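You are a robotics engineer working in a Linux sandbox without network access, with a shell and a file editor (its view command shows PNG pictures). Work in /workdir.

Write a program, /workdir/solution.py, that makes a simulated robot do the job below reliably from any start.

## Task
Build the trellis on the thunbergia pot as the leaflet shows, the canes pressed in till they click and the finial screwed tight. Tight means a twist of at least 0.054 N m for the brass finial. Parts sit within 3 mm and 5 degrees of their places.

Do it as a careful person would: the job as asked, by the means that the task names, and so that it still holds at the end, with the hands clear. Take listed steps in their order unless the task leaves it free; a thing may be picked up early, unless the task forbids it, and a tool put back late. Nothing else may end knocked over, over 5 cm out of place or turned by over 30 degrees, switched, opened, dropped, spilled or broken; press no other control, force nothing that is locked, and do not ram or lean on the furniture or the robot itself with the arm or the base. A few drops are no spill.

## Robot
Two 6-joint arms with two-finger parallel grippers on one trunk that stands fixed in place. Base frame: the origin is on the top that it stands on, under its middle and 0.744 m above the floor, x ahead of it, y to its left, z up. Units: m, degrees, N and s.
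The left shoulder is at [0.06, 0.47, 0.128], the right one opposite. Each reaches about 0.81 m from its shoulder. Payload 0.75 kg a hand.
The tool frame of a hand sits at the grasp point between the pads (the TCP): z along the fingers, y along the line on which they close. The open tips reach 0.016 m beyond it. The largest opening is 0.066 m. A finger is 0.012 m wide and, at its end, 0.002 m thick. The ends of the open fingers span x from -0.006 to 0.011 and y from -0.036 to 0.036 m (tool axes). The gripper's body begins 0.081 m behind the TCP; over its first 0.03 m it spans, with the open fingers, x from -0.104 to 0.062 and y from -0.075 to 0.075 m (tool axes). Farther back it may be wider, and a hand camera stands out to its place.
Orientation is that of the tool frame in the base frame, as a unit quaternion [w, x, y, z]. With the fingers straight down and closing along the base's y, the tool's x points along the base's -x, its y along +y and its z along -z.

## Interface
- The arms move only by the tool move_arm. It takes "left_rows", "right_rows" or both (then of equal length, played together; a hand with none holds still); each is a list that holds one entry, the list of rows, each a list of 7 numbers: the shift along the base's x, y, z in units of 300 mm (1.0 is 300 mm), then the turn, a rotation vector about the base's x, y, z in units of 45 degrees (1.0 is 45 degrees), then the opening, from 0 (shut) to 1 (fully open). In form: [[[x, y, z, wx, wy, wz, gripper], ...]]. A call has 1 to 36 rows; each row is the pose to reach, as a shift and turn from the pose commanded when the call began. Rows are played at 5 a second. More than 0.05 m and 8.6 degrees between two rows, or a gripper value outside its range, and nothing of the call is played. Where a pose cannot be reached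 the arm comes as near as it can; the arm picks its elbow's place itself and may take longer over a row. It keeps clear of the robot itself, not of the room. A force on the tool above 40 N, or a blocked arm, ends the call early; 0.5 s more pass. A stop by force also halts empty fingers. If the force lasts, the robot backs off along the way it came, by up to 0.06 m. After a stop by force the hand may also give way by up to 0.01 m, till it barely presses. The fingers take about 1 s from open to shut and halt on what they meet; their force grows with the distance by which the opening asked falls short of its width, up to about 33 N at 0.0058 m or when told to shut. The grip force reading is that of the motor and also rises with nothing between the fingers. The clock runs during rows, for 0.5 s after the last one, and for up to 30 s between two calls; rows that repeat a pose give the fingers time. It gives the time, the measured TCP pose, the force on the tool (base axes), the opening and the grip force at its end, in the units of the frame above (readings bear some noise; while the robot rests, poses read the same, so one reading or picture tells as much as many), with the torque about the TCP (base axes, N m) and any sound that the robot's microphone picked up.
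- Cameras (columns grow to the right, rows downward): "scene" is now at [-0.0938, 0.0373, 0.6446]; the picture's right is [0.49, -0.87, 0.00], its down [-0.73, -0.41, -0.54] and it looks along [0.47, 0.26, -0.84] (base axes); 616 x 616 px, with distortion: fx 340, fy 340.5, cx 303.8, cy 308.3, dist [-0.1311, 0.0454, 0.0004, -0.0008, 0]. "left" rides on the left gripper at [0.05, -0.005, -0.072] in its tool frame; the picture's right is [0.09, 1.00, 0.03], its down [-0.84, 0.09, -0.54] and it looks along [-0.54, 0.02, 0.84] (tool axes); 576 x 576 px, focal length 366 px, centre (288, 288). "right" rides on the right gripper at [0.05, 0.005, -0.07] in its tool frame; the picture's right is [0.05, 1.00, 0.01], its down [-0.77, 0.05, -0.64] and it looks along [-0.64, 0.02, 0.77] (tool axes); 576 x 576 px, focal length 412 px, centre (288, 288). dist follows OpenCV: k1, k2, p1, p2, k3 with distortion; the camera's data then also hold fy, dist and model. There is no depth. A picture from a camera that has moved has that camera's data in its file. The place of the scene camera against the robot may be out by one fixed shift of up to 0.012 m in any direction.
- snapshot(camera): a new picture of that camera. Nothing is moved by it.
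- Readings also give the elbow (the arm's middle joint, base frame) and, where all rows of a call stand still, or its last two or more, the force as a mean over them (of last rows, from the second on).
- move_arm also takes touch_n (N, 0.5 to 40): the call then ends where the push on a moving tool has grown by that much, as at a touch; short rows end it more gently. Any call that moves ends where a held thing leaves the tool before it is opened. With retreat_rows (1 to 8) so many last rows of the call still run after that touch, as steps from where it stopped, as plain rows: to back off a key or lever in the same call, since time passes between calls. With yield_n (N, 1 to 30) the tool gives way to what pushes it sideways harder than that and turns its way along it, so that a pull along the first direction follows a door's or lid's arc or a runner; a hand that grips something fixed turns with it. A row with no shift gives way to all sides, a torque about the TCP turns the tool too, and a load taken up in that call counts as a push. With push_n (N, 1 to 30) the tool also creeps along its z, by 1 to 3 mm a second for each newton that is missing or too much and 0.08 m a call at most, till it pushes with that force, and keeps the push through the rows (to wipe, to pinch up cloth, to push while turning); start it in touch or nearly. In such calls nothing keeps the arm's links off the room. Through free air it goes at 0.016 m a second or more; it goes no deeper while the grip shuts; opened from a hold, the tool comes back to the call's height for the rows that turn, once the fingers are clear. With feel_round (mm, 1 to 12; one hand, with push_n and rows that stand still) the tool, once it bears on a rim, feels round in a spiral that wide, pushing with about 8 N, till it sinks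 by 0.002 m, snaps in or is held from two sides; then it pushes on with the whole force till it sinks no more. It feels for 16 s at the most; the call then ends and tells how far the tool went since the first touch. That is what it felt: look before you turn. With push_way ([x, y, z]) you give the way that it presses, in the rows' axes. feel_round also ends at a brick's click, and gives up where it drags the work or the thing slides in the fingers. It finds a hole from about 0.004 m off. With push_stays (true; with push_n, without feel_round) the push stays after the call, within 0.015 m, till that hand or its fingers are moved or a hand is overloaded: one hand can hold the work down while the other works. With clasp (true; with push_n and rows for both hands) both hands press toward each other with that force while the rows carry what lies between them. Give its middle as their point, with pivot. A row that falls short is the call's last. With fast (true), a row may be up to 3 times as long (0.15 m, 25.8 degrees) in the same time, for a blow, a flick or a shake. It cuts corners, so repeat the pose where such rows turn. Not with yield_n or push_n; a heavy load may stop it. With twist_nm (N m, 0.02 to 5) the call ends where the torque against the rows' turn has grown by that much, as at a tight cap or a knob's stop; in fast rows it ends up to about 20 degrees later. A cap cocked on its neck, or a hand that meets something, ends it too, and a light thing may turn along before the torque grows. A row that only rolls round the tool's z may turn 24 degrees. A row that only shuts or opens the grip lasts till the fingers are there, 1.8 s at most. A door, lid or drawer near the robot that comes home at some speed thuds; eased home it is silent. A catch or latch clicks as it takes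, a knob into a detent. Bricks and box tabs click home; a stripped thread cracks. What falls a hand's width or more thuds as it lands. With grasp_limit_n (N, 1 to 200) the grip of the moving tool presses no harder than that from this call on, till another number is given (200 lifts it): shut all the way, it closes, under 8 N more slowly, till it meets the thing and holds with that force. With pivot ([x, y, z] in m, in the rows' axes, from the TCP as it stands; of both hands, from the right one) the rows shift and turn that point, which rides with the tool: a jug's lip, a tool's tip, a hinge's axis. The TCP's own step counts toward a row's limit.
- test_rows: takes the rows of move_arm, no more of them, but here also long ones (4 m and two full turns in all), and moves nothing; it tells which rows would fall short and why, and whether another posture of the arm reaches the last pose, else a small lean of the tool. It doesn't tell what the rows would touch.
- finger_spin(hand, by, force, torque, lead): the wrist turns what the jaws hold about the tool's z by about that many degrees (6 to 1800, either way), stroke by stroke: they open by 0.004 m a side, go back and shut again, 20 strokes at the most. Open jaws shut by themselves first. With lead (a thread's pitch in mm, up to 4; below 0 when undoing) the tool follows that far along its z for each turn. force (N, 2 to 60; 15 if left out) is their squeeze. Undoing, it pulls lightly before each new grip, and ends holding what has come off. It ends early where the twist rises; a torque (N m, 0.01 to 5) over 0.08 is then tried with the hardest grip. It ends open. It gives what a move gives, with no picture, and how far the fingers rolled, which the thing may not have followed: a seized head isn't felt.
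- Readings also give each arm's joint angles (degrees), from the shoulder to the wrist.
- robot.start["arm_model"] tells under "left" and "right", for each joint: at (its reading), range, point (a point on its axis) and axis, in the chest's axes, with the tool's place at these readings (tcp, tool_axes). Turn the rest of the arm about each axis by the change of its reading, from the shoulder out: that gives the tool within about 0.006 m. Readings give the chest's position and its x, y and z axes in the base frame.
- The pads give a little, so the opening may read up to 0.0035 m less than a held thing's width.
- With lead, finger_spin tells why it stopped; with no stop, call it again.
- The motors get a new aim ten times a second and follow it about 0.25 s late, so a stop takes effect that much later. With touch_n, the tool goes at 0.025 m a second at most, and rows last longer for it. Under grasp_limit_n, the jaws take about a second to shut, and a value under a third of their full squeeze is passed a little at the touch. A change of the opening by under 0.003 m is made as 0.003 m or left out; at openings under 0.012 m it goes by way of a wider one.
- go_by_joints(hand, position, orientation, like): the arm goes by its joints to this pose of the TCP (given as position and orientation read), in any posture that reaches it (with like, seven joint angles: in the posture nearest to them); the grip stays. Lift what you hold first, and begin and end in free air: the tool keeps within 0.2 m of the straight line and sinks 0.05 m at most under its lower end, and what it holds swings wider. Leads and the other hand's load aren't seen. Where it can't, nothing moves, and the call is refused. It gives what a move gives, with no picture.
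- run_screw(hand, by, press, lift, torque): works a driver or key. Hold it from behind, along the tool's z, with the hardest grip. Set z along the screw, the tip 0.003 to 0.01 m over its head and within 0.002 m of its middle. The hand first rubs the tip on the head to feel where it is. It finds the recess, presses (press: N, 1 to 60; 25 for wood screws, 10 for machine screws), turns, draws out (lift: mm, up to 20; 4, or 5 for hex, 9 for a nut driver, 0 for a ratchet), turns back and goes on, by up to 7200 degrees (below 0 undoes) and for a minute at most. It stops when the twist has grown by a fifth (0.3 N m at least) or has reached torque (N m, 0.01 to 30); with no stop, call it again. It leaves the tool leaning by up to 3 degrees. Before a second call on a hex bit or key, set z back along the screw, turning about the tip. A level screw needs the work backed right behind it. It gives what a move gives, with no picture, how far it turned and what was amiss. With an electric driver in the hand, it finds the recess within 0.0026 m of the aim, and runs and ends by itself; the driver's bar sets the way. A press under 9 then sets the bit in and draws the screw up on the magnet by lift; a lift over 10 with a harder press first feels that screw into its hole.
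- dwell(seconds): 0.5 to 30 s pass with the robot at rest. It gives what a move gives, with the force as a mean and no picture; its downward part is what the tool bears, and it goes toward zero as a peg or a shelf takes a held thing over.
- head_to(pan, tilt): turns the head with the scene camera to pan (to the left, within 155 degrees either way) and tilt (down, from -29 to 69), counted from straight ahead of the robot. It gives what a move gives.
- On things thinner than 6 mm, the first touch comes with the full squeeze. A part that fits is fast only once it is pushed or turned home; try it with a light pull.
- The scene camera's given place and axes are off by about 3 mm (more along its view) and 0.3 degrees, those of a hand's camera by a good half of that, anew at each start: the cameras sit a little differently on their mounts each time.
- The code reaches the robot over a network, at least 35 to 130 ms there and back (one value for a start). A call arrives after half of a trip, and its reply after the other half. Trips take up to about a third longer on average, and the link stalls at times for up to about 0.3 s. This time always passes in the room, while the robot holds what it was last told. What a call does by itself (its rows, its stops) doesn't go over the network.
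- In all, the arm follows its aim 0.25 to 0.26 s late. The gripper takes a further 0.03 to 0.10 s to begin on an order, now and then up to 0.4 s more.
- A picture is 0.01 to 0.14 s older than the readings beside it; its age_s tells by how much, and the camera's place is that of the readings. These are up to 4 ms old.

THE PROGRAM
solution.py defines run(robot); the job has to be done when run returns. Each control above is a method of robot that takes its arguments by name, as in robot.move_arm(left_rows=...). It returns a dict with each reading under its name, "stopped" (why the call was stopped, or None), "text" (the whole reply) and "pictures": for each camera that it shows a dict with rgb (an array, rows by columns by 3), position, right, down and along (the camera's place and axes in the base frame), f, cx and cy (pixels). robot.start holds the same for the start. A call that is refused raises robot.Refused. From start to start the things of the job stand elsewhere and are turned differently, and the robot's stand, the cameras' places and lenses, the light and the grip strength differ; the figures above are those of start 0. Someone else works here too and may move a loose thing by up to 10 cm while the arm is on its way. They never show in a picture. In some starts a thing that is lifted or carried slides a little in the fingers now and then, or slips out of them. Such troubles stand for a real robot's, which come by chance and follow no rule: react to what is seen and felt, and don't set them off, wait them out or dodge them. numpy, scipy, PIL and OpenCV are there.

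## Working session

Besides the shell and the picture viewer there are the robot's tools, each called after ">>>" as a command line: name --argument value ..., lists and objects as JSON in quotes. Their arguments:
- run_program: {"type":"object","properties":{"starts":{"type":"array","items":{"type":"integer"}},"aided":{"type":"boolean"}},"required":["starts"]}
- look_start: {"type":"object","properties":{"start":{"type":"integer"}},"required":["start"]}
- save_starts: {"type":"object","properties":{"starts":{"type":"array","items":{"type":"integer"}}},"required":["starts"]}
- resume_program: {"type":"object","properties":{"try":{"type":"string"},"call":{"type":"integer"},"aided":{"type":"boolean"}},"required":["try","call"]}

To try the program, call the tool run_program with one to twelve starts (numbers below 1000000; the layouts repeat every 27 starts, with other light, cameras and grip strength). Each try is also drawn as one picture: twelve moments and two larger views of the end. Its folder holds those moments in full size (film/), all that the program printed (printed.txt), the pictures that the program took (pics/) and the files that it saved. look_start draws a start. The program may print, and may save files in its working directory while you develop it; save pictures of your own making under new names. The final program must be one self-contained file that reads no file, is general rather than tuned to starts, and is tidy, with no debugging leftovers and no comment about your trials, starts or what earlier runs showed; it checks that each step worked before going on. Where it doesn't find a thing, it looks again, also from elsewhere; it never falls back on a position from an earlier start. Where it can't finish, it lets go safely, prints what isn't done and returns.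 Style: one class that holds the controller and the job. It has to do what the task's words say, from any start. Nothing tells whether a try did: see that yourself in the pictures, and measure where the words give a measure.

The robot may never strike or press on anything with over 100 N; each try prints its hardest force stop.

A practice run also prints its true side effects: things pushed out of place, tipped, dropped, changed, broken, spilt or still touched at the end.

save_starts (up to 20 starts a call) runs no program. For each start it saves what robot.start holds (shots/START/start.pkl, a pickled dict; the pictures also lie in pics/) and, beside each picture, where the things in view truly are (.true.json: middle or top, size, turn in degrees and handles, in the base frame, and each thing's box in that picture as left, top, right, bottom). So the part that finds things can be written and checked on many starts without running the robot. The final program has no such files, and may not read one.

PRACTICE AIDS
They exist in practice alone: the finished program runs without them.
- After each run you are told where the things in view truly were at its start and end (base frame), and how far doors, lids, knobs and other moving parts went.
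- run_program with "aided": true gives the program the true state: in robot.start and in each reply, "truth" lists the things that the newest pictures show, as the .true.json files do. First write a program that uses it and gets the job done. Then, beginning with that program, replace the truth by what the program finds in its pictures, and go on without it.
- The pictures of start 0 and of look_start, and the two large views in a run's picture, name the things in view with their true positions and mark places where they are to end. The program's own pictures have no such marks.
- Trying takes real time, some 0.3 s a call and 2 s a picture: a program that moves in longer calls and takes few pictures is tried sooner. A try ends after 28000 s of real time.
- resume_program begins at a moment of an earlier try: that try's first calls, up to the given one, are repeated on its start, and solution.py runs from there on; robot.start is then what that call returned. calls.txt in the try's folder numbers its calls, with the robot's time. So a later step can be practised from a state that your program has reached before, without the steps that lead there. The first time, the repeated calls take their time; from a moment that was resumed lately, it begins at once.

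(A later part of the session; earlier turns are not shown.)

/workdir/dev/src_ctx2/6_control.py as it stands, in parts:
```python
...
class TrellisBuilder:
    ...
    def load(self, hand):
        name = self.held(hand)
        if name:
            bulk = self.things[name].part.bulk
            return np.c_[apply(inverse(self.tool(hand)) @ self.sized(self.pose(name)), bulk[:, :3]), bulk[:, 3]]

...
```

```bash
cd /workdir/dev; cat src/6_control.py src/7_job.py
```

```text
# ---------------------------------------------------------------- the controller

def spread(shifts, turns):
    """Standard deviations of a pose, from millimetres and degrees."""
    return np.r_[np.broadcast_to(shifts, 3) / 1000, np.radians(np.broadcast_to(turns, 3))]


ARM_DOUBT = np.r_[np.radians([2.0] * 6), 0.03, 0.05, 0.1]
WANDER = spread(0.6, 0.2)
SLACK = np.radians([0.15, 0.9, 0.45, 0.1, 0.2, 0.15])
FIXTURES = np.array([[0, 0, 10, 0], [0, 0, 0.052, 0.072], [-0.02, 0, 0.025, 0.75]]
                    + [[x, y, radius, top] for y in (0.47, -0.47) for x, radius, top in
                       ((0.06, 0.118, 0.085), (0.06, 0.06, 0.18), (-0.06, 0.06, 0.105))])


class TrellisBuilder:
    def __init__(self, robot):
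        self.robot, self.read = robot, robot.start
        self.opening = dict.fromkeys(HANDS, FULL_OPENING)
        self.slack, self.way = dict.fromkeys(HANDS, SLACK), dict.fromkeys(HANDS, np.zeros(6))
        self.mount = {hand: inverse(self.read_tool(hand)) @ make_view(robot.start["pictures"][hand]).pose
                      for hand in HANDS}
        self.things, self.block, self.calibrated, self.working = {}, [], set(), None
        self.slots, self.state, self.covariance = {}, np.zeros(0), np.zeros((0, 0))
        self.renew("scale", [0.05], 0.97)
        self.renew("table", [0.006], -0.005)
        self.renew("scene camera", spread(7, 0.4))
        for hand in HANDS:
            self.renew(hand + " joints", ARM_DOUBT)
            self.renew(hand + " camera", spread(2, 0.3))
            self.renew(hand + " wander", WANDER)

    # One Kalman filter holds the errors of arms and cameras and the pose of every part.

    def renew(self, name, deviations, value=0.0):
        """Starts an estimate afresh."""
        if name not in self.slots:
            self.slots[name] = len(self.state) + np.arange(len(deviations))
            self.state = np.pad(self.state, (0, len(deviations)))
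            self.covariance = np.pad(self.covariance, (0, len(deviations)))
        self.fade(name, deviations, 0.0)
        self.state[self.slots[name]] = value

    def fade(self, name, deviations, kept):
        slot = self.slots[name]
        self.state[slot] *= kept
        self.covariance[slot] *= kept
        self.covariance[:, slot] *= kept
        self.loosen(name, np.sqrt(1 - kept**2) * np.array(deviations))

    def loosen(self, name, deviations):
        self.covariance[self.slots[name], self.slots[name]] += np.square(deviations)

    def value(self, name):
        return self.state[self.slots[name]]

    @property
    def scale(self):
        return self.value("scale")[0]

    @property
    def table(self):
        return self.value("table")[0]

    def read_tool(self, hand):
        pose = shift(self.read[hand + "_position"])
        pose[:3, :3] = Rotation.from_quat(np.roll(self.read[hand + "_orientation"], -1)).as_matrix()
        return pose

    def joints(self, hand):
        return backward(hand, self.read_tool(hand))[0]

    def tools_at(self, hand, joints):
        """Where the tool truly is at rows of read joint angles."""
        true = joints + joint_errors(joints, self.value(hand + " joints"))
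        return forward(hand, true)[0] @ from_vector(self.value(hand + " wander"))

    def joints_for(self, hand, tools):
        """Rows of read joint angles that truly bring the tool to these poses."""
        joints = true = backward(hand, tools @ inverse(from_vector(self.value(hand + " wander"))))
        for _ in range(2):
            joints = true - joint_errors(joints, self.value(hand + " joints"))
        return np.where(true[:, 2:3] < np.radians(16), -np.pi, joints)

    def tool(self, hand):
        return self.tools_at(hand, self.joints(hand))[0]

    def camera(self, name, view):
        error = from_vector(self.value(name + " camera"))
        if name == "scene":
            return shift(error[:3, 3]) @ view.pose @ shift(-error[:3, 3]) @ error
        return self.tools_at(name, backward(name, view.pose @ inverse(self.mount[name])))[0] @ self.mount[name] @ error

    def frame(self, support):
        if support == "table":
            return shift(0, 0, self.table)
        return self.tool(support) if support in HANDS else self.pose(support)

    def pose(self, name):
        thing = self.things[name]
        return self.frame(thing.support) @ thing.pivot @ from_vector(self.value(name)) @ thing.rest

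    def put(self, name, part, support, pose, deviations):
        """Notes that a thing rests on the table, on another thing or in a hand."""
        local = inverse(self.frame(support)) @ pose
        pivot = np.eye(4) if support in HANDS else shift(local[:3, 3])
        self.things[name] = SimpleNamespace(part=part, support=support, pivot=pivot, rest=inverse(pivot) @ local)
        self.renew(name, deviations)

    def held(self, hand):
        return next((name for name, thing in self.things.items() if thing.support == hand), None)

    def sized(self, pose):
        """A pose that also scales a model to the kit's size."""
        return pose @ np.diag([self.scale] * 3 + [1])

    def seen_from(self, camera, view, name):
        """A thing's pose in the camera's frame, in a world shrunk so that the kit has its nominal size."""
        pose = inverse(self.camera(camera, view)) @ self.pose(name)
        pose[:3, 3] /= self.scale
        return pose

    def linearised(self, camera, view, name, origin):
        """How a thing's pose in the camera differs from origin, and how that changes with the state."""
        names, link = ["scale", "table"], name
        while link in self.things:
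            names, link = names + [link], self.things[link].support
        names += [slot for slot in self.slots if slot.split()[0] in (camera, link) and slot != "table"]
        used, state = np.concatenate([self.slots[slot] for slot in names]), self.state

        def difference(change):
            self.state = state.copy()
            self.state[used] += change
            return to_vector(inverse(origin) @ self.seen_from(camera, view, name))

        slope = np.zeros((6, len(state)))
        miss, slope[:, used] = jacobian(difference, len(used))
        self.state = state
        return miss, slope

    def screens(self, camera, view, name):
        """The solids that may hide a thing, in the frame that seen_from uses."""
        solids = [] if camera == "scene" else placed(
            [(corners, ROBOT) for corners in finger_hulls(self.read[camera + "_opening"])], self.tool(camera))
        for other, thing in self.things.items():
            own = [] if other == name else thing.part.solids
            if other == "pot":
                own = PLANT + (POT_BODY if name != "pot" and self.things[name].support == "table" else [])
            solids += placed(own, self.sized(self.pose(other)))
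        return placed(solids, inverse(self.sized(self.camera(camera, view))))

    def match(self, camera, view, name):
        guess = self.seen_from(camera, view, name)
        slope = self.linearised(camera, view, name, guess)[1]
        doubt = slope @ self.covariance @ slope.T + np.diag(spread(0.3, 0.2)**2)
        part = self.things[name].part
        if part is CANE and (self.things[name].support in HANDS or lean(self.pose(name)) > 30):
            part = model(CANE.solids + SPIGOT_SOLIDS, bulk=CANE.bulk)
        return fit(view, part, guess, doubt, self.screens(camera, view, name))

    def measure(self, camera, view, name, least=0.55):
        """Looks for a thing near where it should be; if it is there, all estimates learn from it."""
        found = self.match(camera, view, name)
        if found.share < least or found.count < 15 or found.surprise > 40:
            return False
        before = self.state
        for _ in range(2):
            miss, slope = self.linearised(camera, view, name, found.pose)
            doubt = slope @ self.covariance @ slope.T + np.diag(spread(0.15, 0.1)**2)
            gain = self.covariance @ slope.T @ inverse(np.eye(6) + found.hessian @ doubt)
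            self.state = before - gain @ (found.hessian @ (miss + slope @ (before - self.state)) + found.gradient)
        self.covariance = self.covariance - gain @ found.hessian @ slope @ self.covariance
        self.covariance = (self.covariance + self.covariance.T) / 2
        return True

    def look(self, camera):
        return make_view(self.robot.snapshot(camera=camera)["pictures"][camera])

    # Moving

    def call(self, control, **arguments):
        before = {hand: self.joints(hand) for hand in HANDS}
        self.read = getattr(self.robot, control)(**arguments)
        for hand in HANDS:
            gone = np.linalg.norm(self.joints(hand) - before[hand])
            self.fade(hand + " wander", WANDER, np.exp(-gone / 0.7))
            if self.held(hand) and gone > 0.001:
                self.loosen(self.held(hand), spread([0.2, 0.02, 0.3], [0.05, 0.4, 0.05]))
        return self.read

    def play(self, hand, tools, start=None, **options):
        """Plays read poses as rows that count from the present reading; False if the call was stopped."""
        start, tools = self.read_tool(hand) if start is None else start, np.array(tools)
        turns = Rotation.from_matrix(tools[:, :3, :3] @ start[:3, :3].T).as_rotvec(degrees=True)
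        rows = np.c_[(tools[:, :3, 3] - start[:3, 3]) / 0.3, turns / 45,
                     np.full(len(tools), self.opening[hand] / FULL_OPENING)]
        reply = self.call("move_arm", **{hand + "_rows": [rows.tolist()]}, **options)
        return not reply["stopped"] and "out of reach" not in reply["text"]

    def follow(self, hand, waypoints, step=0.03, **options):
        """Goes through rows of joint angles; False if something stopped the arm.

        Friction keeps each joint short of its command, so one that turns back first takes up that slack.
        """
        first, slack, way = self.joints(hand), self.slack[hand], self.way[hand]
        here, path = first, [first + slack * way]
        for waypoint in waypoints:
            before, way = way, np.where(abs(waypoint - here) > 0.0005, np.sign(waypoint - here), way)
            for goal in (here, waypoint)[int((way == before).all()):]:
                path += list(between(hand, path[-1], goal + slack * way, 0.03 if goal is here else step))
            here = waypoint
        tools = forward(hand, path + path[-1:] * 2)[0]
        for start in range(0, len(tools) - 1, 21):
            if not self.play(hand, tools[start + 1:start + 22], tools[start], **options):
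                self.way[hand] = np.zeros(6)
                return False
        if abs(here - first).max() < 0.3:
            overshoot = (self.joints(hand) - here).clip(-0.01, 0.01) * (way - self.way[hand])
            self.slack[hand] = (slack - overshoot / 20).clip(SLACK / 3, 3 * SLACK)
        self.way[hand] = way
        return True

    def line(self, hand, goal, step=0.015, **options):
        """Moves the tool straight to a true pose nearby."""
        start = self.tool(hand)
        change = to_vector(inverse(start) @ goal)
        shares = np.linspace(0, 1, 2 + int(np.linalg.norm(change[:3]) / step))[1:]
        joints = self.joints_for(hand, np.array([start @ from_vector(share * change) for share in shares]))
        return self.follow(hand, joints[margins(joints) > -4], **options)

    def rise(self, hand, height, **options):
        return self.line(hand, shift(height * UP) @ self.tool(hand), **options)

    def settle(self, hand, goal, point=(0, 0, 0), within=0.0007):
        """Moves on until a point of the tool lies where the goal pose has it."""
        for _ in range(5):
            if not self.line(hand, goal):
                return False
            miss = np.linalg.norm((apply(self.tool(hand), point) - apply(goal, point)) * [1, 1, 0.4])
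            if miss < within:
                break
        return miss < 0.003

    def set_opening(self, hand, opening, **options):
        self.opening[hand] = opening
        return self.play(hand, [self.read_tool(hand)] * 2, **options)

    # Planning

    def posts(self, without=()):
        """Everything that stands in the way, as upright posts."""
        rows = [FIXTURES + [0, 0, 0, self.table], *self.block]
        for name, thing in self.things.items():
            if thing.support not in HANDS and name not in without:
                bulk, pose = thing.part.bulk, self.sized(self.pose(name))
                if name.startswith("cane") and lean(self.pose(name)) < 10:
                    bulk = bulk[-1:]
                points, radii = apply(pose, bulk[:, :3]), self.scale * bulk[:, 3]
                rows.append(np.c_[points[:, :2], radii, points[:, 2] + radii])
        return np.vstack(rows)

    def room(self, hand, joints, posts, opening, load=None):
        """The least gap between the arm, with the balls of its load, and the posts, for rows of joint angles."""
        tools, limbs = forward(hand, joints + joint_errors(joints, self.value(hand + " joints")))
        bulk = hand_balls(opening) if load is None else np.vstack([hand_balls(opening), load])
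        points = bulk[:, :3] @ np.swapaxes(tools[:, :3, :3], 1, 2) + tools[:, None, :3, 3]
        return gaps(np.hstack([points, limbs]), np.r_[bulk[:, 3], LIMB_RADII], posts)

    def load(self, hand):
        name = self.held(hand)
        if name:
            bulk = self.things[name].part.bulk
            return np.c_[apply(inverse(self.tool(hand)) @ self.sized(self.pose(name)), bulk[:, :3]), bulk[:, 3]]

    def rate(self, hand, tools, posts, opening, rise):
        """A cost for coming down by rise to each of these tool poses; infinite where the arm can't."""
        joints = np.array([self.joints_for(hand, shift(share * rise * UP) @ tools) for share in (0, 0.5, 1)])
        margin = margins(joints).min(axis=0)
        able = (margin > 0) & (abs(joints[0] - joints[2]).max(axis=1) < 0.8)
        costs = np.full(len(tools), np.inf)
        if able.any():
            room = self.room(hand, joints[0, able], posts, opening)
            costs[able] = np.where(room > 0.0005, 3 * np.exp(-room / 0.005) + 2 * np.exp(-margin[able] / 8)
                                   + 3 * np.exp(-(np.degrees(joints[0, able, 4]) - 14) / 12), np.inf)
        return costs

    def route(self, hand, goal):
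        """Waypoints to these joint angles that keep the arm and its load clear of everything."""
        start, posts, load = self.joints(hand), self.posts(), self.load(hand)
        opening = max(self.opening[hand], self.read[hand + "_opening"])
        ends = self.room(hand, np.array([start, goal]), posts, opening, load)

        def raised(joints, height):
            """The same wrist, higher and where need be nearer to the shoulder."""
            tool = shift(height * UP) @ forward(hand, joints)[0][0]
            wrist = tool[:3, 3] - HAND_LENGTH * tool[:3, 2] - SHOULDER[hand]
            tool[:2, 3] -= wrist[:2] * max(0, 1 - np.sqrt(max(0.01, 0.585**2 - wrist[2]**2)) / np.hypot(*wrist[:2]))
            return np.clip(backward(hand, tool)[0], JOINT_LOW, JOINT_HIGH)

        def shortfall(waypoints):
            path = np.vstack([between(hand, a, b, 0.015) for a, b in zip([start] + waypoints, waypoints)])
            tools = forward(hand, np.vstack([start, path]))[0][:, :3, 3]
            gone = np.cumsum(np.linalg.norm(np.diff(tools, axis=0), axis=1))
            wanted = np.minimum(0.035, np.minimum(ends[0] + 0.3 * gone, ends[1] + 0.3 * (gone[-1] - gone)) - 0.003)
            return (wanted - self.room(hand, path, posts, opening, load)).max()

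        options = [[goal]] + [[raised(start, up), raised(goal, down), goal] for up, down in sorted(
            ((up, down) for up in (0.03, 0.08, 0.16, 0.25) for down in (0.03, 0.08, 0.16, 0.25)), key=sum)]
        high = [np.r_[joints[0], np.radians([-25, 75]), joints[3:]] for joints in (start, goal)]
        options += [[raised(start, up), *high, raised(goal, up), goal] for up in (0.04, 0.1, 0.2)]
        best = np.inf, None
        for waypoints in options:
            best = min(best, (shortfall(waypoints), waypoints), key=lambda pair: pair[0])
            if best[0] <= 0:
                break
        return best[1]

    def travel(self, hand, goal):
        """Takes the tool to a true pose, with the other arm out of the way."""
        if self.working not in (None, hand):
            self.park(self.working)
        self.working = hand
        return self.follow(hand, self.route(hand, self.joints_for(hand, goal)[0]))

    def park(self, hand):
        folded = np.radians([[swing, -40, 105, 0, 112, 0] for swing in (0, -15, 15, -30, 30)])
        room = self.room(hand, folded, self.posts(), FULL_OPENING, self.load(hand))
        self.follow(hand, self.route(hand, folded[room.clip(max=0.06).argmax()]))
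        self.working = None

    def viewpoints(self, hand, point, distance):
        """Tool poses from which the hand's camera sees a point, the best first."""
        sight = CAMERA_IN_TOOL + distance * np.array([-0.37, 0.0, 0.93])
        tilts = np.repeat([0, 15, 30, 45, 60], 24)
        tools = np.array([shift(point) @ turn("z", 15 * index) @ from_above(tilt) @ shift(-sight)
                          for index, tilt in enumerate(tilts)])
        costs = self.rate(hand, tools, self.posts() + [0, 0, 0.025, 0.025], FULL_OPENING, 0.0) + tilts / 30
        costs += 0.3 * abs(self.joints_for(hand, tools) - self.joints(hand)).max(axis=1)
        order = np.argsort(costs)
        return tools[order[np.isfinite(costs[order])]]

    def holds(self, part, grips):
        """Tool poses in a part's frame, for each grip and each spin about the part's axis."""
        return np.array([[turn("z", spin) @ shift(self.scale * way.hold) @ way.tool for spin in part.spins]
                         for way in grips])

    def grip_costs(self, name, poses, grips, placing):
        """For each hand, pose, grip and spin, the cost of holding a thing there."""
        part = self.things[name].part
        tools = np.reshape(poses, (-1, 1, 1, 4, 4)) @ self.holds(part, grips)
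        posts, opening = self.posts([name]), self.scale * part.width + (0.008 if placing else 0.018)
        return np.array([self.rate(hand, tools.reshape(-1, 4, 4), posts, opening, 0.04).reshape(tools.shape[:3])
                         for hand in HANDS])

    def plan(self, name, grips, placing):
        """The cheapest hand, grip and spin for taking a thing, given the cost of placing it by hand and grip."""
        costs = self.grip_costs(name, self.pose(name), grips, False)[:, 0] + placing[:, :, None]
        costs += np.array([way.cost for way in grips])[:, None]
        costs += np.array([0.3 * (hand != self.working) + 0.5 * (hand not in self.calibrated)
                           for hand in HANDS])[:, None, None]
        hand, way, spin = np.unravel_index(costs.argmin(), costs.shape)
        return SimpleNamespace(cost=costs.min(), hand=HANDS[hand], grip=grips[way],
                               spin=self.things[name].part.spins[spin])

    # Handling

    def calibrate(self, hand):
        """Looks at the pot with the wrist rolled three ways, which tells the errors of this arm and its camera."""
        rolls = []
        for distance in (0.27, 0.22, 0.2):
            tools = self.viewpoints(hand, apply(self.pose("pot"), SOCKET_TOP * self.scale * UP), distance)
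            roll = self.joints_for(hand, tools)[:, 5]
            fresh = np.min([abs(roll - other) for other in rolls + [99]], axis=0).clip(max=1.1)
            self.travel(hand, tools[fresh.argmax()])
            if not self.measure(hand, self.look(hand), "pot"):
                return False
            rolls.append(self.joints(hand)[5])
        self.calibrated.add(hand)
        return True

    def take(self, name, plan):
        """Picks a thing up; False if it isn't where it was seen or doesn't stay in the fingers."""
        hand, part = plan.hand, self.things[name].part
        if hand not in self.calibrated and not self.calibrate(hand):
            return False
        hold = turn("z", plan.spin) @ shift(self.scale * plan.grip.hold)

        def goal(height):
            return shift(height * UP) @ self.pose(name) @ hold @ plan.grip.tool

        self.opening[hand] = self.scale * part.width + 0.018
        self.travel(hand, goal(0.05))
        self.loosen(name, spread([2, 2, 0], [0, 0, 2]))
        if not self.measure(hand, self.look(hand), name):
            return False
        if not (self.settle(hand, goal(0.04), within=0.002) and self.line(hand, goal(0))):
            return False
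        self.measure(hand, self.look(hand), name)
        if not self.settle(hand, goal(0), within=0.0012):
            return False
        self.set_opening(hand, 0.0)
        held = inverse(self.tool(hand)) @ self.pose(name) @ hold
        # The pads have centred the part and laid its axis flat between them.
        held[:3, :3] = Rotation.align_vectors(held[:3, 2] * [1, 0, 1], held[:3, 2])[0].as_matrix() @ held[:3, :3]
        held[1, 3] = 0
        self.put(name, part, hand, self.tool(hand) @ held @ inverse(hold), spread([1, 0.2, 1], [0.6, 2, 1]))
        self.rise(hand, 0.045)
        return self.measure(hand, self.look(hand), name)

    def bring(self, hand, seat, support, clear):
        """Brings the held thing over its seat, a function that gives a pose, till it hangs clear above it."""
        name = self.held(hand)

        def goal(height, spin):
            return shift(height * UP) @ seat() @ turn("z", spin) @ inverse(self.pose(name)) @ self.tool(hand)

        spins = self.things[name].part.spins
        tools = np.array([goal(0, spin) for spin in spins])
        costs = self.rate(hand, tools, self.posts(), self.read[hand + "_opening"] + 0.008, 0.04)
        spin = spins[(costs + 0.1 * abs(self.joints_for(hand, tools) - self.joints(hand)).max(axis=1)).argmin()]
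        self.travel(hand, goal(clear + 0.025, spin))
        for height in (0.012, 0.0):
            view = self.look(hand)
            self.measure(hand, view, name)
            for other in support:
                self.measure(hand, view, other)
            foot = (inverse(self.tool(hand)) @ self.pose(name))[:3, 3]
            self.settle(hand, goal(clear + height, spin), foot, 0.0015 if height else 0.0007)
        return lambda height: goal(height, spin)

    def push(self, hand, force, seconds=2.0, **options):
        """Presses straight down; True if something clicked."""
        self.play(hand, [self.read_tool(hand)] * int(5 * seconds), push_n=force, push_way=[0, 0, -1], **options)
        self.way[hand] = np.zeros(6)
        return any(sound in self.read["text"] for sound in ("snap", "click"))

    def release(self, hand, support, deviations, pose=None):
        name = self.held(hand)
        part = self.things[name].part
        self.put(name, part, support, self.pose(name) if pose is None else pose, deviations)
        self.set_opening(hand, self.scale * part.width + 0.008)
        self.rise(hand, 0.045)

    def press(self, hand, spot, force):
        """Presses on a spot, given as a function, with the shut fingertips; True if something clicked."""
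        tilts = np.repeat([0, 10, 20, 30, 40], 24)
        tips = np.array([turn("z", 15 * index) @ from_above(tilt) @ shift(-PAD_MIDDLE - 0.0035 * (tilt > 0), 0, -FINGER_REACH)
                         for index, tilt in enumerate(tilts)])
        tools = shift(spot() + 0.006 * UP) @ tips
        costs = self.rate(hand, tools, self.posts(), 0.0, 0.015) + tilts / 15
        tip = tips[(costs + 0.5 * abs(self.joints_for(hand, tools) - self.joints(hand)).max(axis=1)).argmin()]
        self.set_opening(hand, 0.0)
        self.travel(hand, shift(spot() + 0.015 * UP) @ tip)
        self.look(hand)
        self.settle(hand, shift(spot() + 0.003 * UP) @ tip)
        self.line(hand, shift(spot() - 0.002 * UP) @ tip)
        clicked = self.push(hand, force, 3.0)
        self.look(hand)
        self.rise(hand, 0.02)
        return clicked

    # The job

    def cane_seat(self, index):
        """Where a cane ends: the first four in the pot, the others in the hoop."""
        support, top = ("pot", SOCKET_TOP) if index < 4 else ("hoop", HOOP_HEIGHT)
        if support in self.things and (support == "pot" or self.things[support].support == "pot"):
            frame = self.pose(support)
        else:
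            frame = self.seat(HOOP_SEAT)
        return frame @ shift(self.scale * np.r_[SOCKETS[index % 4], top - SPIGOT])

    def seat(self, height):
        return self.pose("pot") @ shift(self.scale * height * UP)

    def set_cane(self, index):
        loose = [name for name, thing in self.things.items() if thing.part is CANE and thing.support == "table"]
        placing = self.grip_costs(loose[0], [self.cane_seat(later) for later in range(index, 8)], CANE.grips, True).min(axis=3)
        plans = [self.plan(name, CANE.grips, placing[:, 0]) for name in loose]
        name, plan = min(zip(loose, plans), key=lambda pair: pair[1].cost)
        hand, support = plan.hand, "pot" if index < 4 else "hoop"
        if not self.take(name, plan):
            return False
        goal = self.bring(hand, lambda: self.cane_seat(index), ["pot", "hoop"][:1 + index // 4], self.scale * SPIGOT + 0.003)
        self.line(hand, goal(0.004), step=0.004)
        clicked = self.push(hand, 10)
        self.release(hand, support, spread([0.3, 0.3, 2], [1, 1, 0.1]), self.cane_seat(index) @ turn("z", heading(self.pose(name)[:3, 0]) - heading(self.pose(support)[:3, 0])))
        view = self.look(hand)
        self.measure(hand, view, support)
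        self.measure(hand, view, name)
        if not clicked:
            clicked = self.press(hand, lambda: apply(self.pose(name), self.scale * CANE_LENGTH * UP), 28)
        self.loosen("pot", spread([0.7, 0.7, 0], [0, 0, 0.5]))
        return clicked

    def set_ring(self, name, height):
        part = self.things[name].part
        plan = self.plan(name, part.grips, self.grip_costs(name, self.seat(height), part.grips, True).min(axis=3)[:, 0])
        hand = plan.hand
        if not self.take(name, plan):
            return False
        goal = self.bring(hand, lambda: self.seat(height), ["pot"], self.scale * CUP_DEPTH + 0.004)
        self.line(hand, goal(0.001), step=0.004)
        clicked = self.push(hand, 12)
        self.say("ring pushed", clicked, (to_vector(inverse(self.seat(height)) @ self.pose(name)) * MM).round(1))
        self.release(hand, "pot", spread([1, 1, 3], [1.5, 1.5, 1]))
        view = self.look(hand)
        self.measure(hand, view, "pot")
        self.measure(hand, view, name)
        self.say("ring left", (to_vector(inverse(self.seat(height)) @ self.pose(name)) * MM).round(1))
        return True


def run(robot):
    TrellisBuilder(robot).build()
```

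```bash
cd /workdir/dev; cat tail_dbg.py resume.py exp7.py exp11.py exp12.py t23.py replay.py vm.py
```

```text
# ================= development hooks (never in the final file)
import pickle as _pk, time as _tm, traceback as _tb
np.set_printoptions(linewidth=200, suppress=True, precision=2)
MM = np.array([1e3] * 3 + [57.3] * 3)
NAMES = {"pot": "thunbergia pot", "hoop": "trellis hoop", "crown": "trellis crown", "finial": "brass finial", "cane": "trellis cane"}


class Debug(TrellisBuilder):
    def __init__(self, robot):
        self.log, self.n, self.lines, self.truth = [], 0, [], robot.start.get("truth")
        self.calls = 0
        if "RESUME" in globals():
            import base64, zlib
            blob, self.read = _pk.loads(zlib.decompress(base64.b64decode(RESUME)))
            self.restore(blob)
            self.robot, self.n = robot, 0
        else:
            super().__init__(robot)

    def say(self, *a):
        self.lines.append("%4d %6.1f " % (self.calls, self.read["time"]) + " ".join(str(x) for x in a))

    def call(self, control, **arguments):
        r = super().call(control, **arguments)
        self.calls += 1
        extra = [l for l in r["text"].split("\n") if not l.startswith(("left_", "right_", "time", "chest", "head")) and "joints allow" not in l]
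        opts = {k: v for k, v in arguments.items() if not k.endswith("rows")}
        if r["stopped"] or extra or opts:
            h = "left" if "left_rows" in arguments or arguments.get("hand") == "left" else "right"
            self.say("  call", control, opts, "stopped:", r["stopped"], "|", " / ".join(extra)[:400], "F", r[h + "_ft_force"], "op", r[h + "_opening"])
        return r

    def look(self, camera):
        r = self.robot.snapshot(camera=camera)
        self.calls += 1
        self.truth = r.get("truth", self.truth)
        v = make_view(r["pictures"][camera])
        self.n += 1
        v.number, v.canvas = self.n, r["pictures"][camera]["rgb"].copy()
        cv2.imwrite("v%03d.jpg" % v.number, v.canvas[..., ::-1])
        self.log.append((self.n, camera, {k: x for k, x in r["pictures"][camera].items() if k != "rgb"},
                         {k: x for k, x in self.read.items() if k not in ("pictures", "text")}, r.get("truth"), self.dump(), r.get("taken")))
        return v

    def dump(self):
        return _pk.dumps({k: v for k, v in self.__dict__.items() if k not in ("robot", "log", "lines", "read", "things", "last", "truth")} |
                         {"things": {n: dict(vars(t), part=[k for k, m in globals().items() if m is t.part][0]) for n, t in self.things.items()}})

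    def restore(self, blob):
        d = _pk.loads(blob)
        things = d.pop("things")
        self.__dict__.update(d)
        self.things = {n: SimpleNamespace(**dict(t, part=globals()[t["part"]])) for n, t in things.items()}

    def match(self, camera, view, name):
        self.last = super().match(camera, view, name)
        return self.last

    def measure(self, camera, view, name, *a, **k):
        before = self.seen_from(camera, view, name)
        ok = super().measure(camera, view, name, *a, **k)
        f = self.last
        d = to_vector(inverse(before) @ self.seen_from(camera, view, name)) * MM
        self.say("  v%03d" % getattr(view, "number", 0), camera, name, "ok" if ok else "FAIL", "share %.2f n %d surprise %.1f" % (f.share, f.count, getattr(f, "surprise", -1)), "moved", d.round(1), self.versus(name))
        if f.count and hasattr(view, "canvas"):
            for px, gd in zip(f.pixels, f.good):
                cv2.circle(view.canvas, tuple(np.int32(px * 16)), 12, (0, 255, 255) if gd else (255, 0, 0), -1, shift=4)
            cv2.imwrite("v%03d.jpg" % view.number, view.canvas[..., ::-1], [1, 92])
        return ok

    def versus(self, name):
        ts = [t for t in self.truth or [] if t["name"] == NAMES[name.split()[0]]]
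        if not ts:
            return ""
        h = {"pot": 0.093, "hoop": HOOP_HEIGHT / 2, "crown": STUD_TOP / 2, "finial": FINIAL_LENGTH / 2, "cane": CANE_LENGTH / 2}[name.split()[0]]
        c = apply(self.pose(name), h * self.scale * UP)
        t = min(ts, key=lambda t: np.linalg.norm(t["centre"] - c))
        return "| est-truth %s lean %.1f/%s" % (((c - t["centre"]) * 1e3).round(1), lean(self.pose(name)), t["tilt"])

    def settle(self, hand, goal, point=(0, 0, 0), *a, **k):
        n = self.calls
        self.misses = (goal, point, [])
        ok = super().settle(hand, goal, point, *a, **k)
        trail, self.misses = self.misses[2], None
        self.say("  settle", ok, "moves", self.calls - n, "miss", *trail, "rot", (to_vector(self.tool(hand) @ inverse(goal)) * MM)[3:].round(1))
        return ok

    def line(self, hand, goal, *a, **k):
        ok = super().line(hand, goal, *a, **k)
        if getattr(self, "misses", None):
            self.misses[2].append(((apply(self.tool(hand), self.misses[1]) - apply(goal, self.misses[1])) * 1e3).round(1))
        return ok

    def truth_survey(self):
        k = 0
        for t in self.truth:
            foot = shift(t["centre"][0], t["centre"][1], self.table)
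            for name, part in (("pot", POT), ("hoop", HOOP), ("crown", CROWN)):
                if t["name"] == NAMES[name] and name not in self.things:
                    self.put(name, part, "table", foot @ turn("z", t["yaw"] + 45), spread([5, 5, 0.2], [0.1, 0.1, 3]))
            if t["name"] == NAMES["cane"] and t["foot_top_z"][0] < 0.02:
                self.put("cane %d" % k, CANE, "table", foot @ shift(CANE_FOOT * self.scale * UP), spread([4, 4, 0.5], [1.5, 1.5, 0.1]))
                k += 1

    def finish(self):
        self.say("scale %.4f table %.1f" % (self.scale, self.table * 1e3))
        for h in HANDS:
            self.say(h, "joints", np.degrees(self.value(h + " joints")), "camera", self.value(h + " camera") * MM, "slack", np.degrees(self.slack[h]))
        open("trace.txt", "w").write("\n".join(self.lines) + "\n")
        _pk.dump(self.log, open("log.pkl", "wb"))


def run(robot):
    b = Debug(robot)
    try:
        experiment(b) if "experiment" in globals() else b.build()
    except Exception:
        b.say(_tb.format_exc())
        print(_tb.format_exc())
    b.finish()
"""resume.py RUN K -> writes res_tail.py (state at picture K) and prints the call number"""
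import sys,pickle,glob,base64,zlib
run=glob.glob(f'/workdir/runs/{int(sys.argv[1]):03d}_*')[0]; e=pickle.load(open(run+'/log.pkl','rb'))[int(sys.argv[2])-1]
open('res_tail.py','w').write('\n\nRESUME = "%s"\n'%base64.b64encode(zlib.compress(pickle.dumps((e[5],e[3])))).decode())
print(run.split('/')[-1],'call',pickle.loads(e[5])['calls'])


def lying(centre, way, length):
    return shift(centre) @ turn("z", way) @ turn("y", 90) @ shift(0, 0, -length / 2)


def set_down(s, hand, poses, grips, then):
    """poses: candidate places; then: cost of going on from each"""
    name = s.held(hand)
    tools = poses @ inverse(s.pose(name)) @ s.tool(hand)
    costs = s.rate(hand, tools, s.posts(), s.read[hand + "_opening"] + 0.012, 0.04) + then
    k = costs.argmin(); place = poses[k]
    s.say("set down at", place[:3, 3], heading(place[:3, 0]), heading(place[:3, 2]), "cost", costs[k], then[k], "feasible", np.isfinite(costs).sum())
    goal = lambda h: shift(h * UP) @ place @ inverse(s.pose(name)) @ s.tool(hand)
    s.travel(hand, goal(0.035))
    s.measure(hand, s.look(hand), name)
    s.look("scene"); s.say([(t["centre"], t["yaw"], t["tilt"]) for t in s.truth if "fin" in t["name"]])
    s.settle(hand, goal(0.006), within=0.002)
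    s.line(hand, goal(-0.002), step=0.004)
    s.push(hand, 4, 1.4)
    s.say("down", (to_vector(inverse(place) @ s.pose(name)) * MM).round(1), s.read[hand + "_ft_force"])
    s.look("scene"); s.say([(t["centre"], t["yaw"], t["tilt"]) for t in s.truth if "fin" in t["name"]])
    s.put(name, FINIAL, "table", shift(*(s.pose(name)[:2, 3] - place[:2, 3]), 0) @ place, spread([4, 4, 0.3], [0.3, 0.3, 3]))
    s.set_opening(hand, s.scale * FINIAL.width + 0.014)
    s.line(hand, s.tool(hand) @ shift(0, 0, -0.035))
    s.measure(hand, s.look(hand), name)
    s.look("scene"); s.say([(t["centre"], t["yaw"], t["tilt"]) for t in s.truth if "fin" in t["name"]])


def experiment(s):
    v = s.look("scene")
    t = [t for t in s.truth if "fin" in t["name"]][0]
    best = []
    for way in range(0, 360, 20):
        s.put("finial", FINIAL, "table", lying([*t["centre"][:2], s.table + s.scale * FINIAL_RADIUS], way, s.scale * FINIAL_LENGTH), spread([4, 4, 0.3], [0.5, 0.5, 12]))
        f = s.match("scene", v, "finial"); best.append((f.share, way))
    s.say(np.round(best, 2).tolist())
    s.put("finial", FINIAL, "table", lying([*t["centre"][:2], s.table + s.scale * FINIAL_RADIUS], max(best)[1], s.scale * FINIAL_LENGTH), spread([4, 4, 0.3], [0.5, 0.5, 12]))
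    s.measure("scene", v, "finial")
    grid = np.array([[x, y, s.table] for x in np.arange(0.28, 0.53, 0.04) for y in np.arange(0.3, 0.53, 0.04)])
    s.block = [np.array([[0.153 + d * 0.588, 0.059 - d * 0.809, 0.06, 0.02] for d in (-0.07, 0, 0.07)])]
    grid = grid[gaps(grid[:, None], 0.0, s.posts(["finial"])[1:]) > 0.05]
    plan = s.plan("finial", SLANTED_GRIPS, np.zeros((2, 2)))
    s.say("slanted", plan.hand, plan.cost, plan.spin)
    if plan.cost > 7:
        plan = s.plan("finial", LEVEL_GRIPS, np.zeros((2, len(LEVEL_GRIPS))))
        s.say("level", plan.hand, plan.cost, plan.spin, plan.grip.cost)
        s.say("take", s.take("finial", plan), s.read[plan.hand + "_opening"])
        poses = np.array([lying(p + s.scale * FINIAL_RADIUS * UP, w, s.scale * FINIAL_LENGTH) for p in grid for w in range(0, 360, 45)])
        then = s.grip_costs("finial", poses, SLANTED_GRIPS, False)[HANDS.index(plan.hand)].min(axis=(1, 2))
        set_down(s, plan.hand, poses, None, then)
        plan = s.plan("finial", SLANTED_GRIPS, np.zeros((2, 2)))
        s.say("slanted", plan.hand, plan.cost, plan.spin)
    s.say("take", s.take("finial", plan), s.read[plan.hand + "_opening"])
    poses = np.array([shift(p) @ turn("z", w) for p in grid for w in range(0, 360, 30)])
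    then = np.repeat(s.grip_costs("finial", poses[::12], FINIAL.grips[:1], False)[0].min(axis=(1, 2)), 12)
    set_down(s, plan.hand, poses, None, then)
    top = s.pose("crown") @ shift(s.scale * HUB_TOP * UP)
    plan = s.plan("finial", FINIAL.grips, s.grip_costs("finial", top, FINIAL.grips, True).min(axis=3)[:, 0])
    s.say("top", plan.hand, plan.cost, plan.spin, plan.grip.cost)
    s.say("take", s.take("finial", plan), s.read[plan.hand + "_opening"])
    goal = s.bring(plan.hand, lambda: s.pose("crown") @ shift(s.scale * HUB_TOP * UP), ["crown"], s.scale * (STUD_TOP - HUB_TOP) + 0.003)
    s.look(plan.hand)
    s.look("scene"); s.say([t for t in s.truth if "fin" in t["name"] or "crown" in t["name"]])


def experiment(s):
    hand = "left"
    def tr():
        s.look("scene")
        return [(t["name"][-5:], t["centre"], t["yaw"], t["tilt"], t["foot_top_z"]) for t in s.truth if t["name"][-4:] in ("nial", "rown", " pot")]
    seat = lambda: s.pose("crown") @ shift(s.scale * HUB_TOP * UP)
    rel = lambda: (to_vector(inverse(seat()) @ s.pose("finial")) * MM).round(1)
    spin = heading((inverse(seat()) @ s.pose("finial"))[:3, 0])
    goal = lambda h: shift(h * UP) @ seat() @ turn("z", spin) @ inverse(s.pose("finial")) @ s.tool(hand)
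    foot = (inverse(s.tool(hand)) @ s.pose("finial"))[:3, 3]
    s.settle(hand, goal(0.013), foot)
    s.line(hand, goal(0.008), step=0.004); s.say(rel(), tr())
    s.push(hand, 4); s.say(rel(), tr())
    s.look(hand)
    for k in range(8):
        s.call("finger_spin", hand=hand, by=180, force=15, lead=1.5, torque=0.07)
        s.say("tool", s.read["left_position"], s.read["left_joint angles"][-1], s.read["left_torque"], tr())
        s.look(hand)


def experiment(s):
    hand = "left"
    def tr():
        s.look("scene")
        return [(t["name"][-5:], t["centre"], t["yaw"], t["tilt"]) for t in s.truth if t["name"][-4:] in ("nial", "rown", " pot")]
    for by, force, torque in ((360, 15, 0.07), (360, 15, 0.07), (180, 15, 0.07), (90, 15, 0.08), (90, 15, 0.1), (90, 15, 0.15), (90, 15, 0.2), (90, 15, 0.3), (90, 15, 0.5)):
        s.call("finger_spin", hand=hand, by=by, force=force, lead=1.0, torque=torque)
        s.say("tool", s.read["left_position"], s.read["left_joint angles"][-1], s.read["left_torque"], tr())
    s.look(hand)
exec(open('lib4.py').read())
import pickle,json,time,sys
N={"pot":"thunbergia pot","hoop":"trellis hoop","crown":"trellis crown","finial":"brass finial","block":"cane block","leaflet":"leaflet"}
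for s in range(int(sys.argv[1]),27,2):
    v=make_view(pickle.load(open(f'/workdir/shots/{s}/start.pkl','rb'))['pictures']['scene'])
    T=json.load(open(f'/workdir/shots/{s}/pics/000_scene.true.json'))['things']
    out=f'{s:2d}'; t0=time.process_time()
    for n,part in KIT.items():
        c=scan(v,v.pose,part,shift(0,0,-0.005)@np.diag([.97]*3+[1]),[])
        t=[t for t in T if t['name']==N[n]]
        if t and n!='leaflet':
            d=[np.linalg.norm(p[:2,3]-t[0]['centre'][:2]) for m,p in c]; k=int(np.argmin(d)) if d else -1
            out+=f" | {n[:3]} "+(f"#{k} {c[k][0]:.2f} d{d[k]*1e3:.0f} o{max([m for i,(m,p) in enumerate(c) if i!=k]+[0]):.2f}" if d and d[k]<.03 else "MISS")
        else: out+=f" | {n[:3]} "+(f"{c[0][0]:.2f} ({c[0][1][0,3]:.2f},{c[0][1][1,3]:.2f}) {heading(c[0][1][:3,0]):.0f}" if c else "none")
    print(out,'%.1fs'%(time.process_time()-t0),flush=True)
"""offline helpers: rebuild the Debug controller at a logged snapshot"""
import pickle,glob,cv2,numpy as np,types,sys
src=open('/workdir/dev/lib.py').read()+open('/workdir/dev/tail_dbg.py').read()
exec(compile(src,'sol','exec'),globals())
def rundir(n): return glob.glob(f'/workdir/runs/{n:03d}_*')[0]
_L={}
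def logof(n):
    if n not in _L: _L[n]=pickle.load(open(rundir(n)+'/log.pkl','rb'))
    return _L[n]
def at(n,k):
    """controller state just before picture k was used, its view, camera name"""
    e=logof(n)[k-1]; s=Debug.__new__(Debug); s.restore(e[5]); s.read=e[3]; s.lines=[]; s.log=[]; s.truth=e[4]
    f=sorted(x for x in glob.glob(rundir(n)+'/pics/*.png')+glob.glob(rundir(n)+'/pics/*.jpg') if not x.split('/')[-1].startswith('000_'))[k-1]
    pic=dict(e[2],rgb=cv2.imread(f)[...,::-1].copy()); v=make_view(pic); v.raw=pic['rgb']; v.pic=pic
    return s,v,e[1]
def overlay(v,f,zoom=1,box=None):
    im=v.raw; x0,y0,x1,y1=box or (0,0,im.shape[1],im.shape[0])
    im=cv2.resize(im[y0:y1,x0:x1],None,fx=zoom,fy=zoom,interpolation=cv2.INTER_CUBIC)
    for ff in f if isinstance(f,list) else [f]:
      if ff.count:
        for px,gd in zip(ff.pixels,ff.good): cv2.circle(im,tuple(np.int32(((px-[x0,y0]+.5)*zoom-.5)*16)),20,(0,255,255) if gd else (255,0,0),-1,shift=4)
    return im
def mont(ims,cols,out='/workdir/dev/m0.png',S=None):
    ims=[cv2.resize(i,(S,S),interpolation=cv2.INTER_AREA) if S else i for i in ims]
    while len(ims)%cols: ims.append(np.zeros_like(ims[0]))
    cv2.imwrite(out,np.vstack([np.hstack(ims[i:i+cols]) for i in range(0,len(ims),cols)])[...,::-1])
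import sys,cv2,numpy as np,glob
# vm.py RUN cols size n1 n2 ...
run=glob.glob(f'/workdir/runs/{int(sys.argv[1]):03d}_*')[0]; cols=int(sys.argv[2]); S=int(sys.argv[3])
ims=[]
for n in sys.argv[4:]:
    crop=n.endswith('c'); n=n.rstrip('c')
    im=cv2.imread(f'{run}/v{int(n):03d}.jpg')
    if crop: im=im[0:300,138:438]
    im=cv2.resize(im,(S,S),interpolation=cv2.INTER_AREA if S<im.shape[0] else cv2.INTER_CUBIC); cv2.putText(im,n,(5,S-8),0,0.6,(0,255,255),2); ims.append(im)
while len(ims)%cols: ims.append(np.zeros_like(ims[0]))
cv2.imwrite('/workdir/dev/m0.png',np.vstack([np.hstack(ims[i:i+cols]) for i in range(0,len(ims),cols)]))
```

View /workdir/start0/pics/000_scene.png

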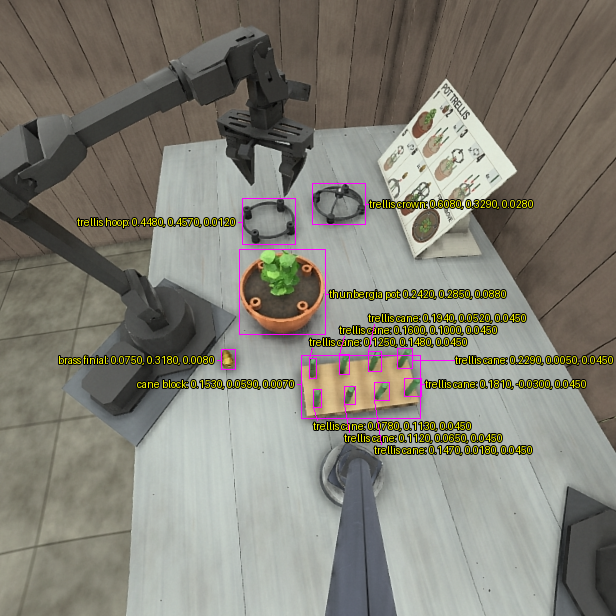

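```bash
cd /workdir/dev; python3 - <<'E'
import cv2,numpy as np,pickle
ims=[]
for s in range(27):
    im=pickle.load(open(f'/workdir/shots/{s}/start.pkl','rb'))['pictures']['scene']['rgb'][...,::-1].copy()
    im=cv2.resize(im[40:520,60:600],(378,336),interpolation=cv2.INTER_AREA); cv2.putText(im,str(s),(5,25),0,0.9,(0,255,255),2); ims.append(im)
ims+= [np.zeros_like(ims[0])]*3
cv2.imwrite('m1.png',np.vstack([np.hstack(ims[i:i+5]) for i in range(0,15,5)]))
cv2.imwrite('m2.png',np.vstack([np.hstack(ims[i:i+5]) for i in range(15,30,5)]))
E
cat /workdir/shots/0/pics/000_scene.true.json | head -c 1500; ls /workdir/runs
```

```text
{"time_s": 0.0, "things": [{"name": "thunbergia pot", "centre": [0.242, 0.285, 0.088], "size": [0.175, 0.175, 0.183], "yaw": -156.0, "tilt": 0, "foot_top_z": [-0.004, 0.18], "box": [239, 249, 325, 334]}, {"name": "trellis hoop", "centre": [0.448, 0.457, 0.012], "size": [0.143, 0.143, 0.031], "yaw": -132.0, "tilt": 0, "foot_top_z": [-0.004, 0.027], "box": [242, 198, 295, 244]}, {"name": "trellis crown", "centre": [0.608, 0.329, 0.028], "size": [0.143, 0.143, 0.064], "yaw": 143.0, "tilt": 0, "foot_top_z": [-0.004, 0.06], "box": [312, 183, 365, 224]}, {"name": "trellis cane", "centre": [0.125, 0.148, 0.045], "size": [0.012, 0.012, 0.086], "yaw": 84.0, "tilt": 0, "foot_top_z": [0.002, 0.088], "box": [309, 358, 316, 378]}, {"name": "trellis cane", "centre": [0.16, 0.1, 0.045], "size": [0.012, 0.012, 0.086], "yaw": -147.0, "tilt": 0, "foot_top_z": [0.002, 0.088], "box": [339, 354, 349, 374]}, {"name": "trellis cane", "centre": [0.194, 0.052, 0.045], "size": [0.012, 0.012, 0.086], "yaw": 93.0, "tilt": 0, "foot_top_z": [0.002, 0.088], "box": [368, 351, 381, 371]}, {"name": "trellis cane", "centre": [0.229, 0.005, 0.045], "size": [0.012, 0.012, 0.086], "yaw":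 106.0, "tilt": 0, "foot_top_z": [0.002, 0.088], "box": [397, 348, 412, 368]}, {"name": "trellis cane", "centre": [0.078, 0.113, 0.045], "size": [0.012, 0.012, 0.086], "yaw": -50.0, "tilt": 0, "foot_top_z": [0.002, 0.088], "box": [313, 389, 321, 407]}, {"name": "trellis cane", "centre": [0.112, 0.065, 0.045], "size": [0.012, 0.012002_start1
004_start12
005_start23
006_start5
007_start0
008_start0
009_start0
010_start0
011_start0
012_start0
013_start0
014_start0
015_start0
016_start0
017_start0
018_start0
019_start0
020_start0
021_start0
```

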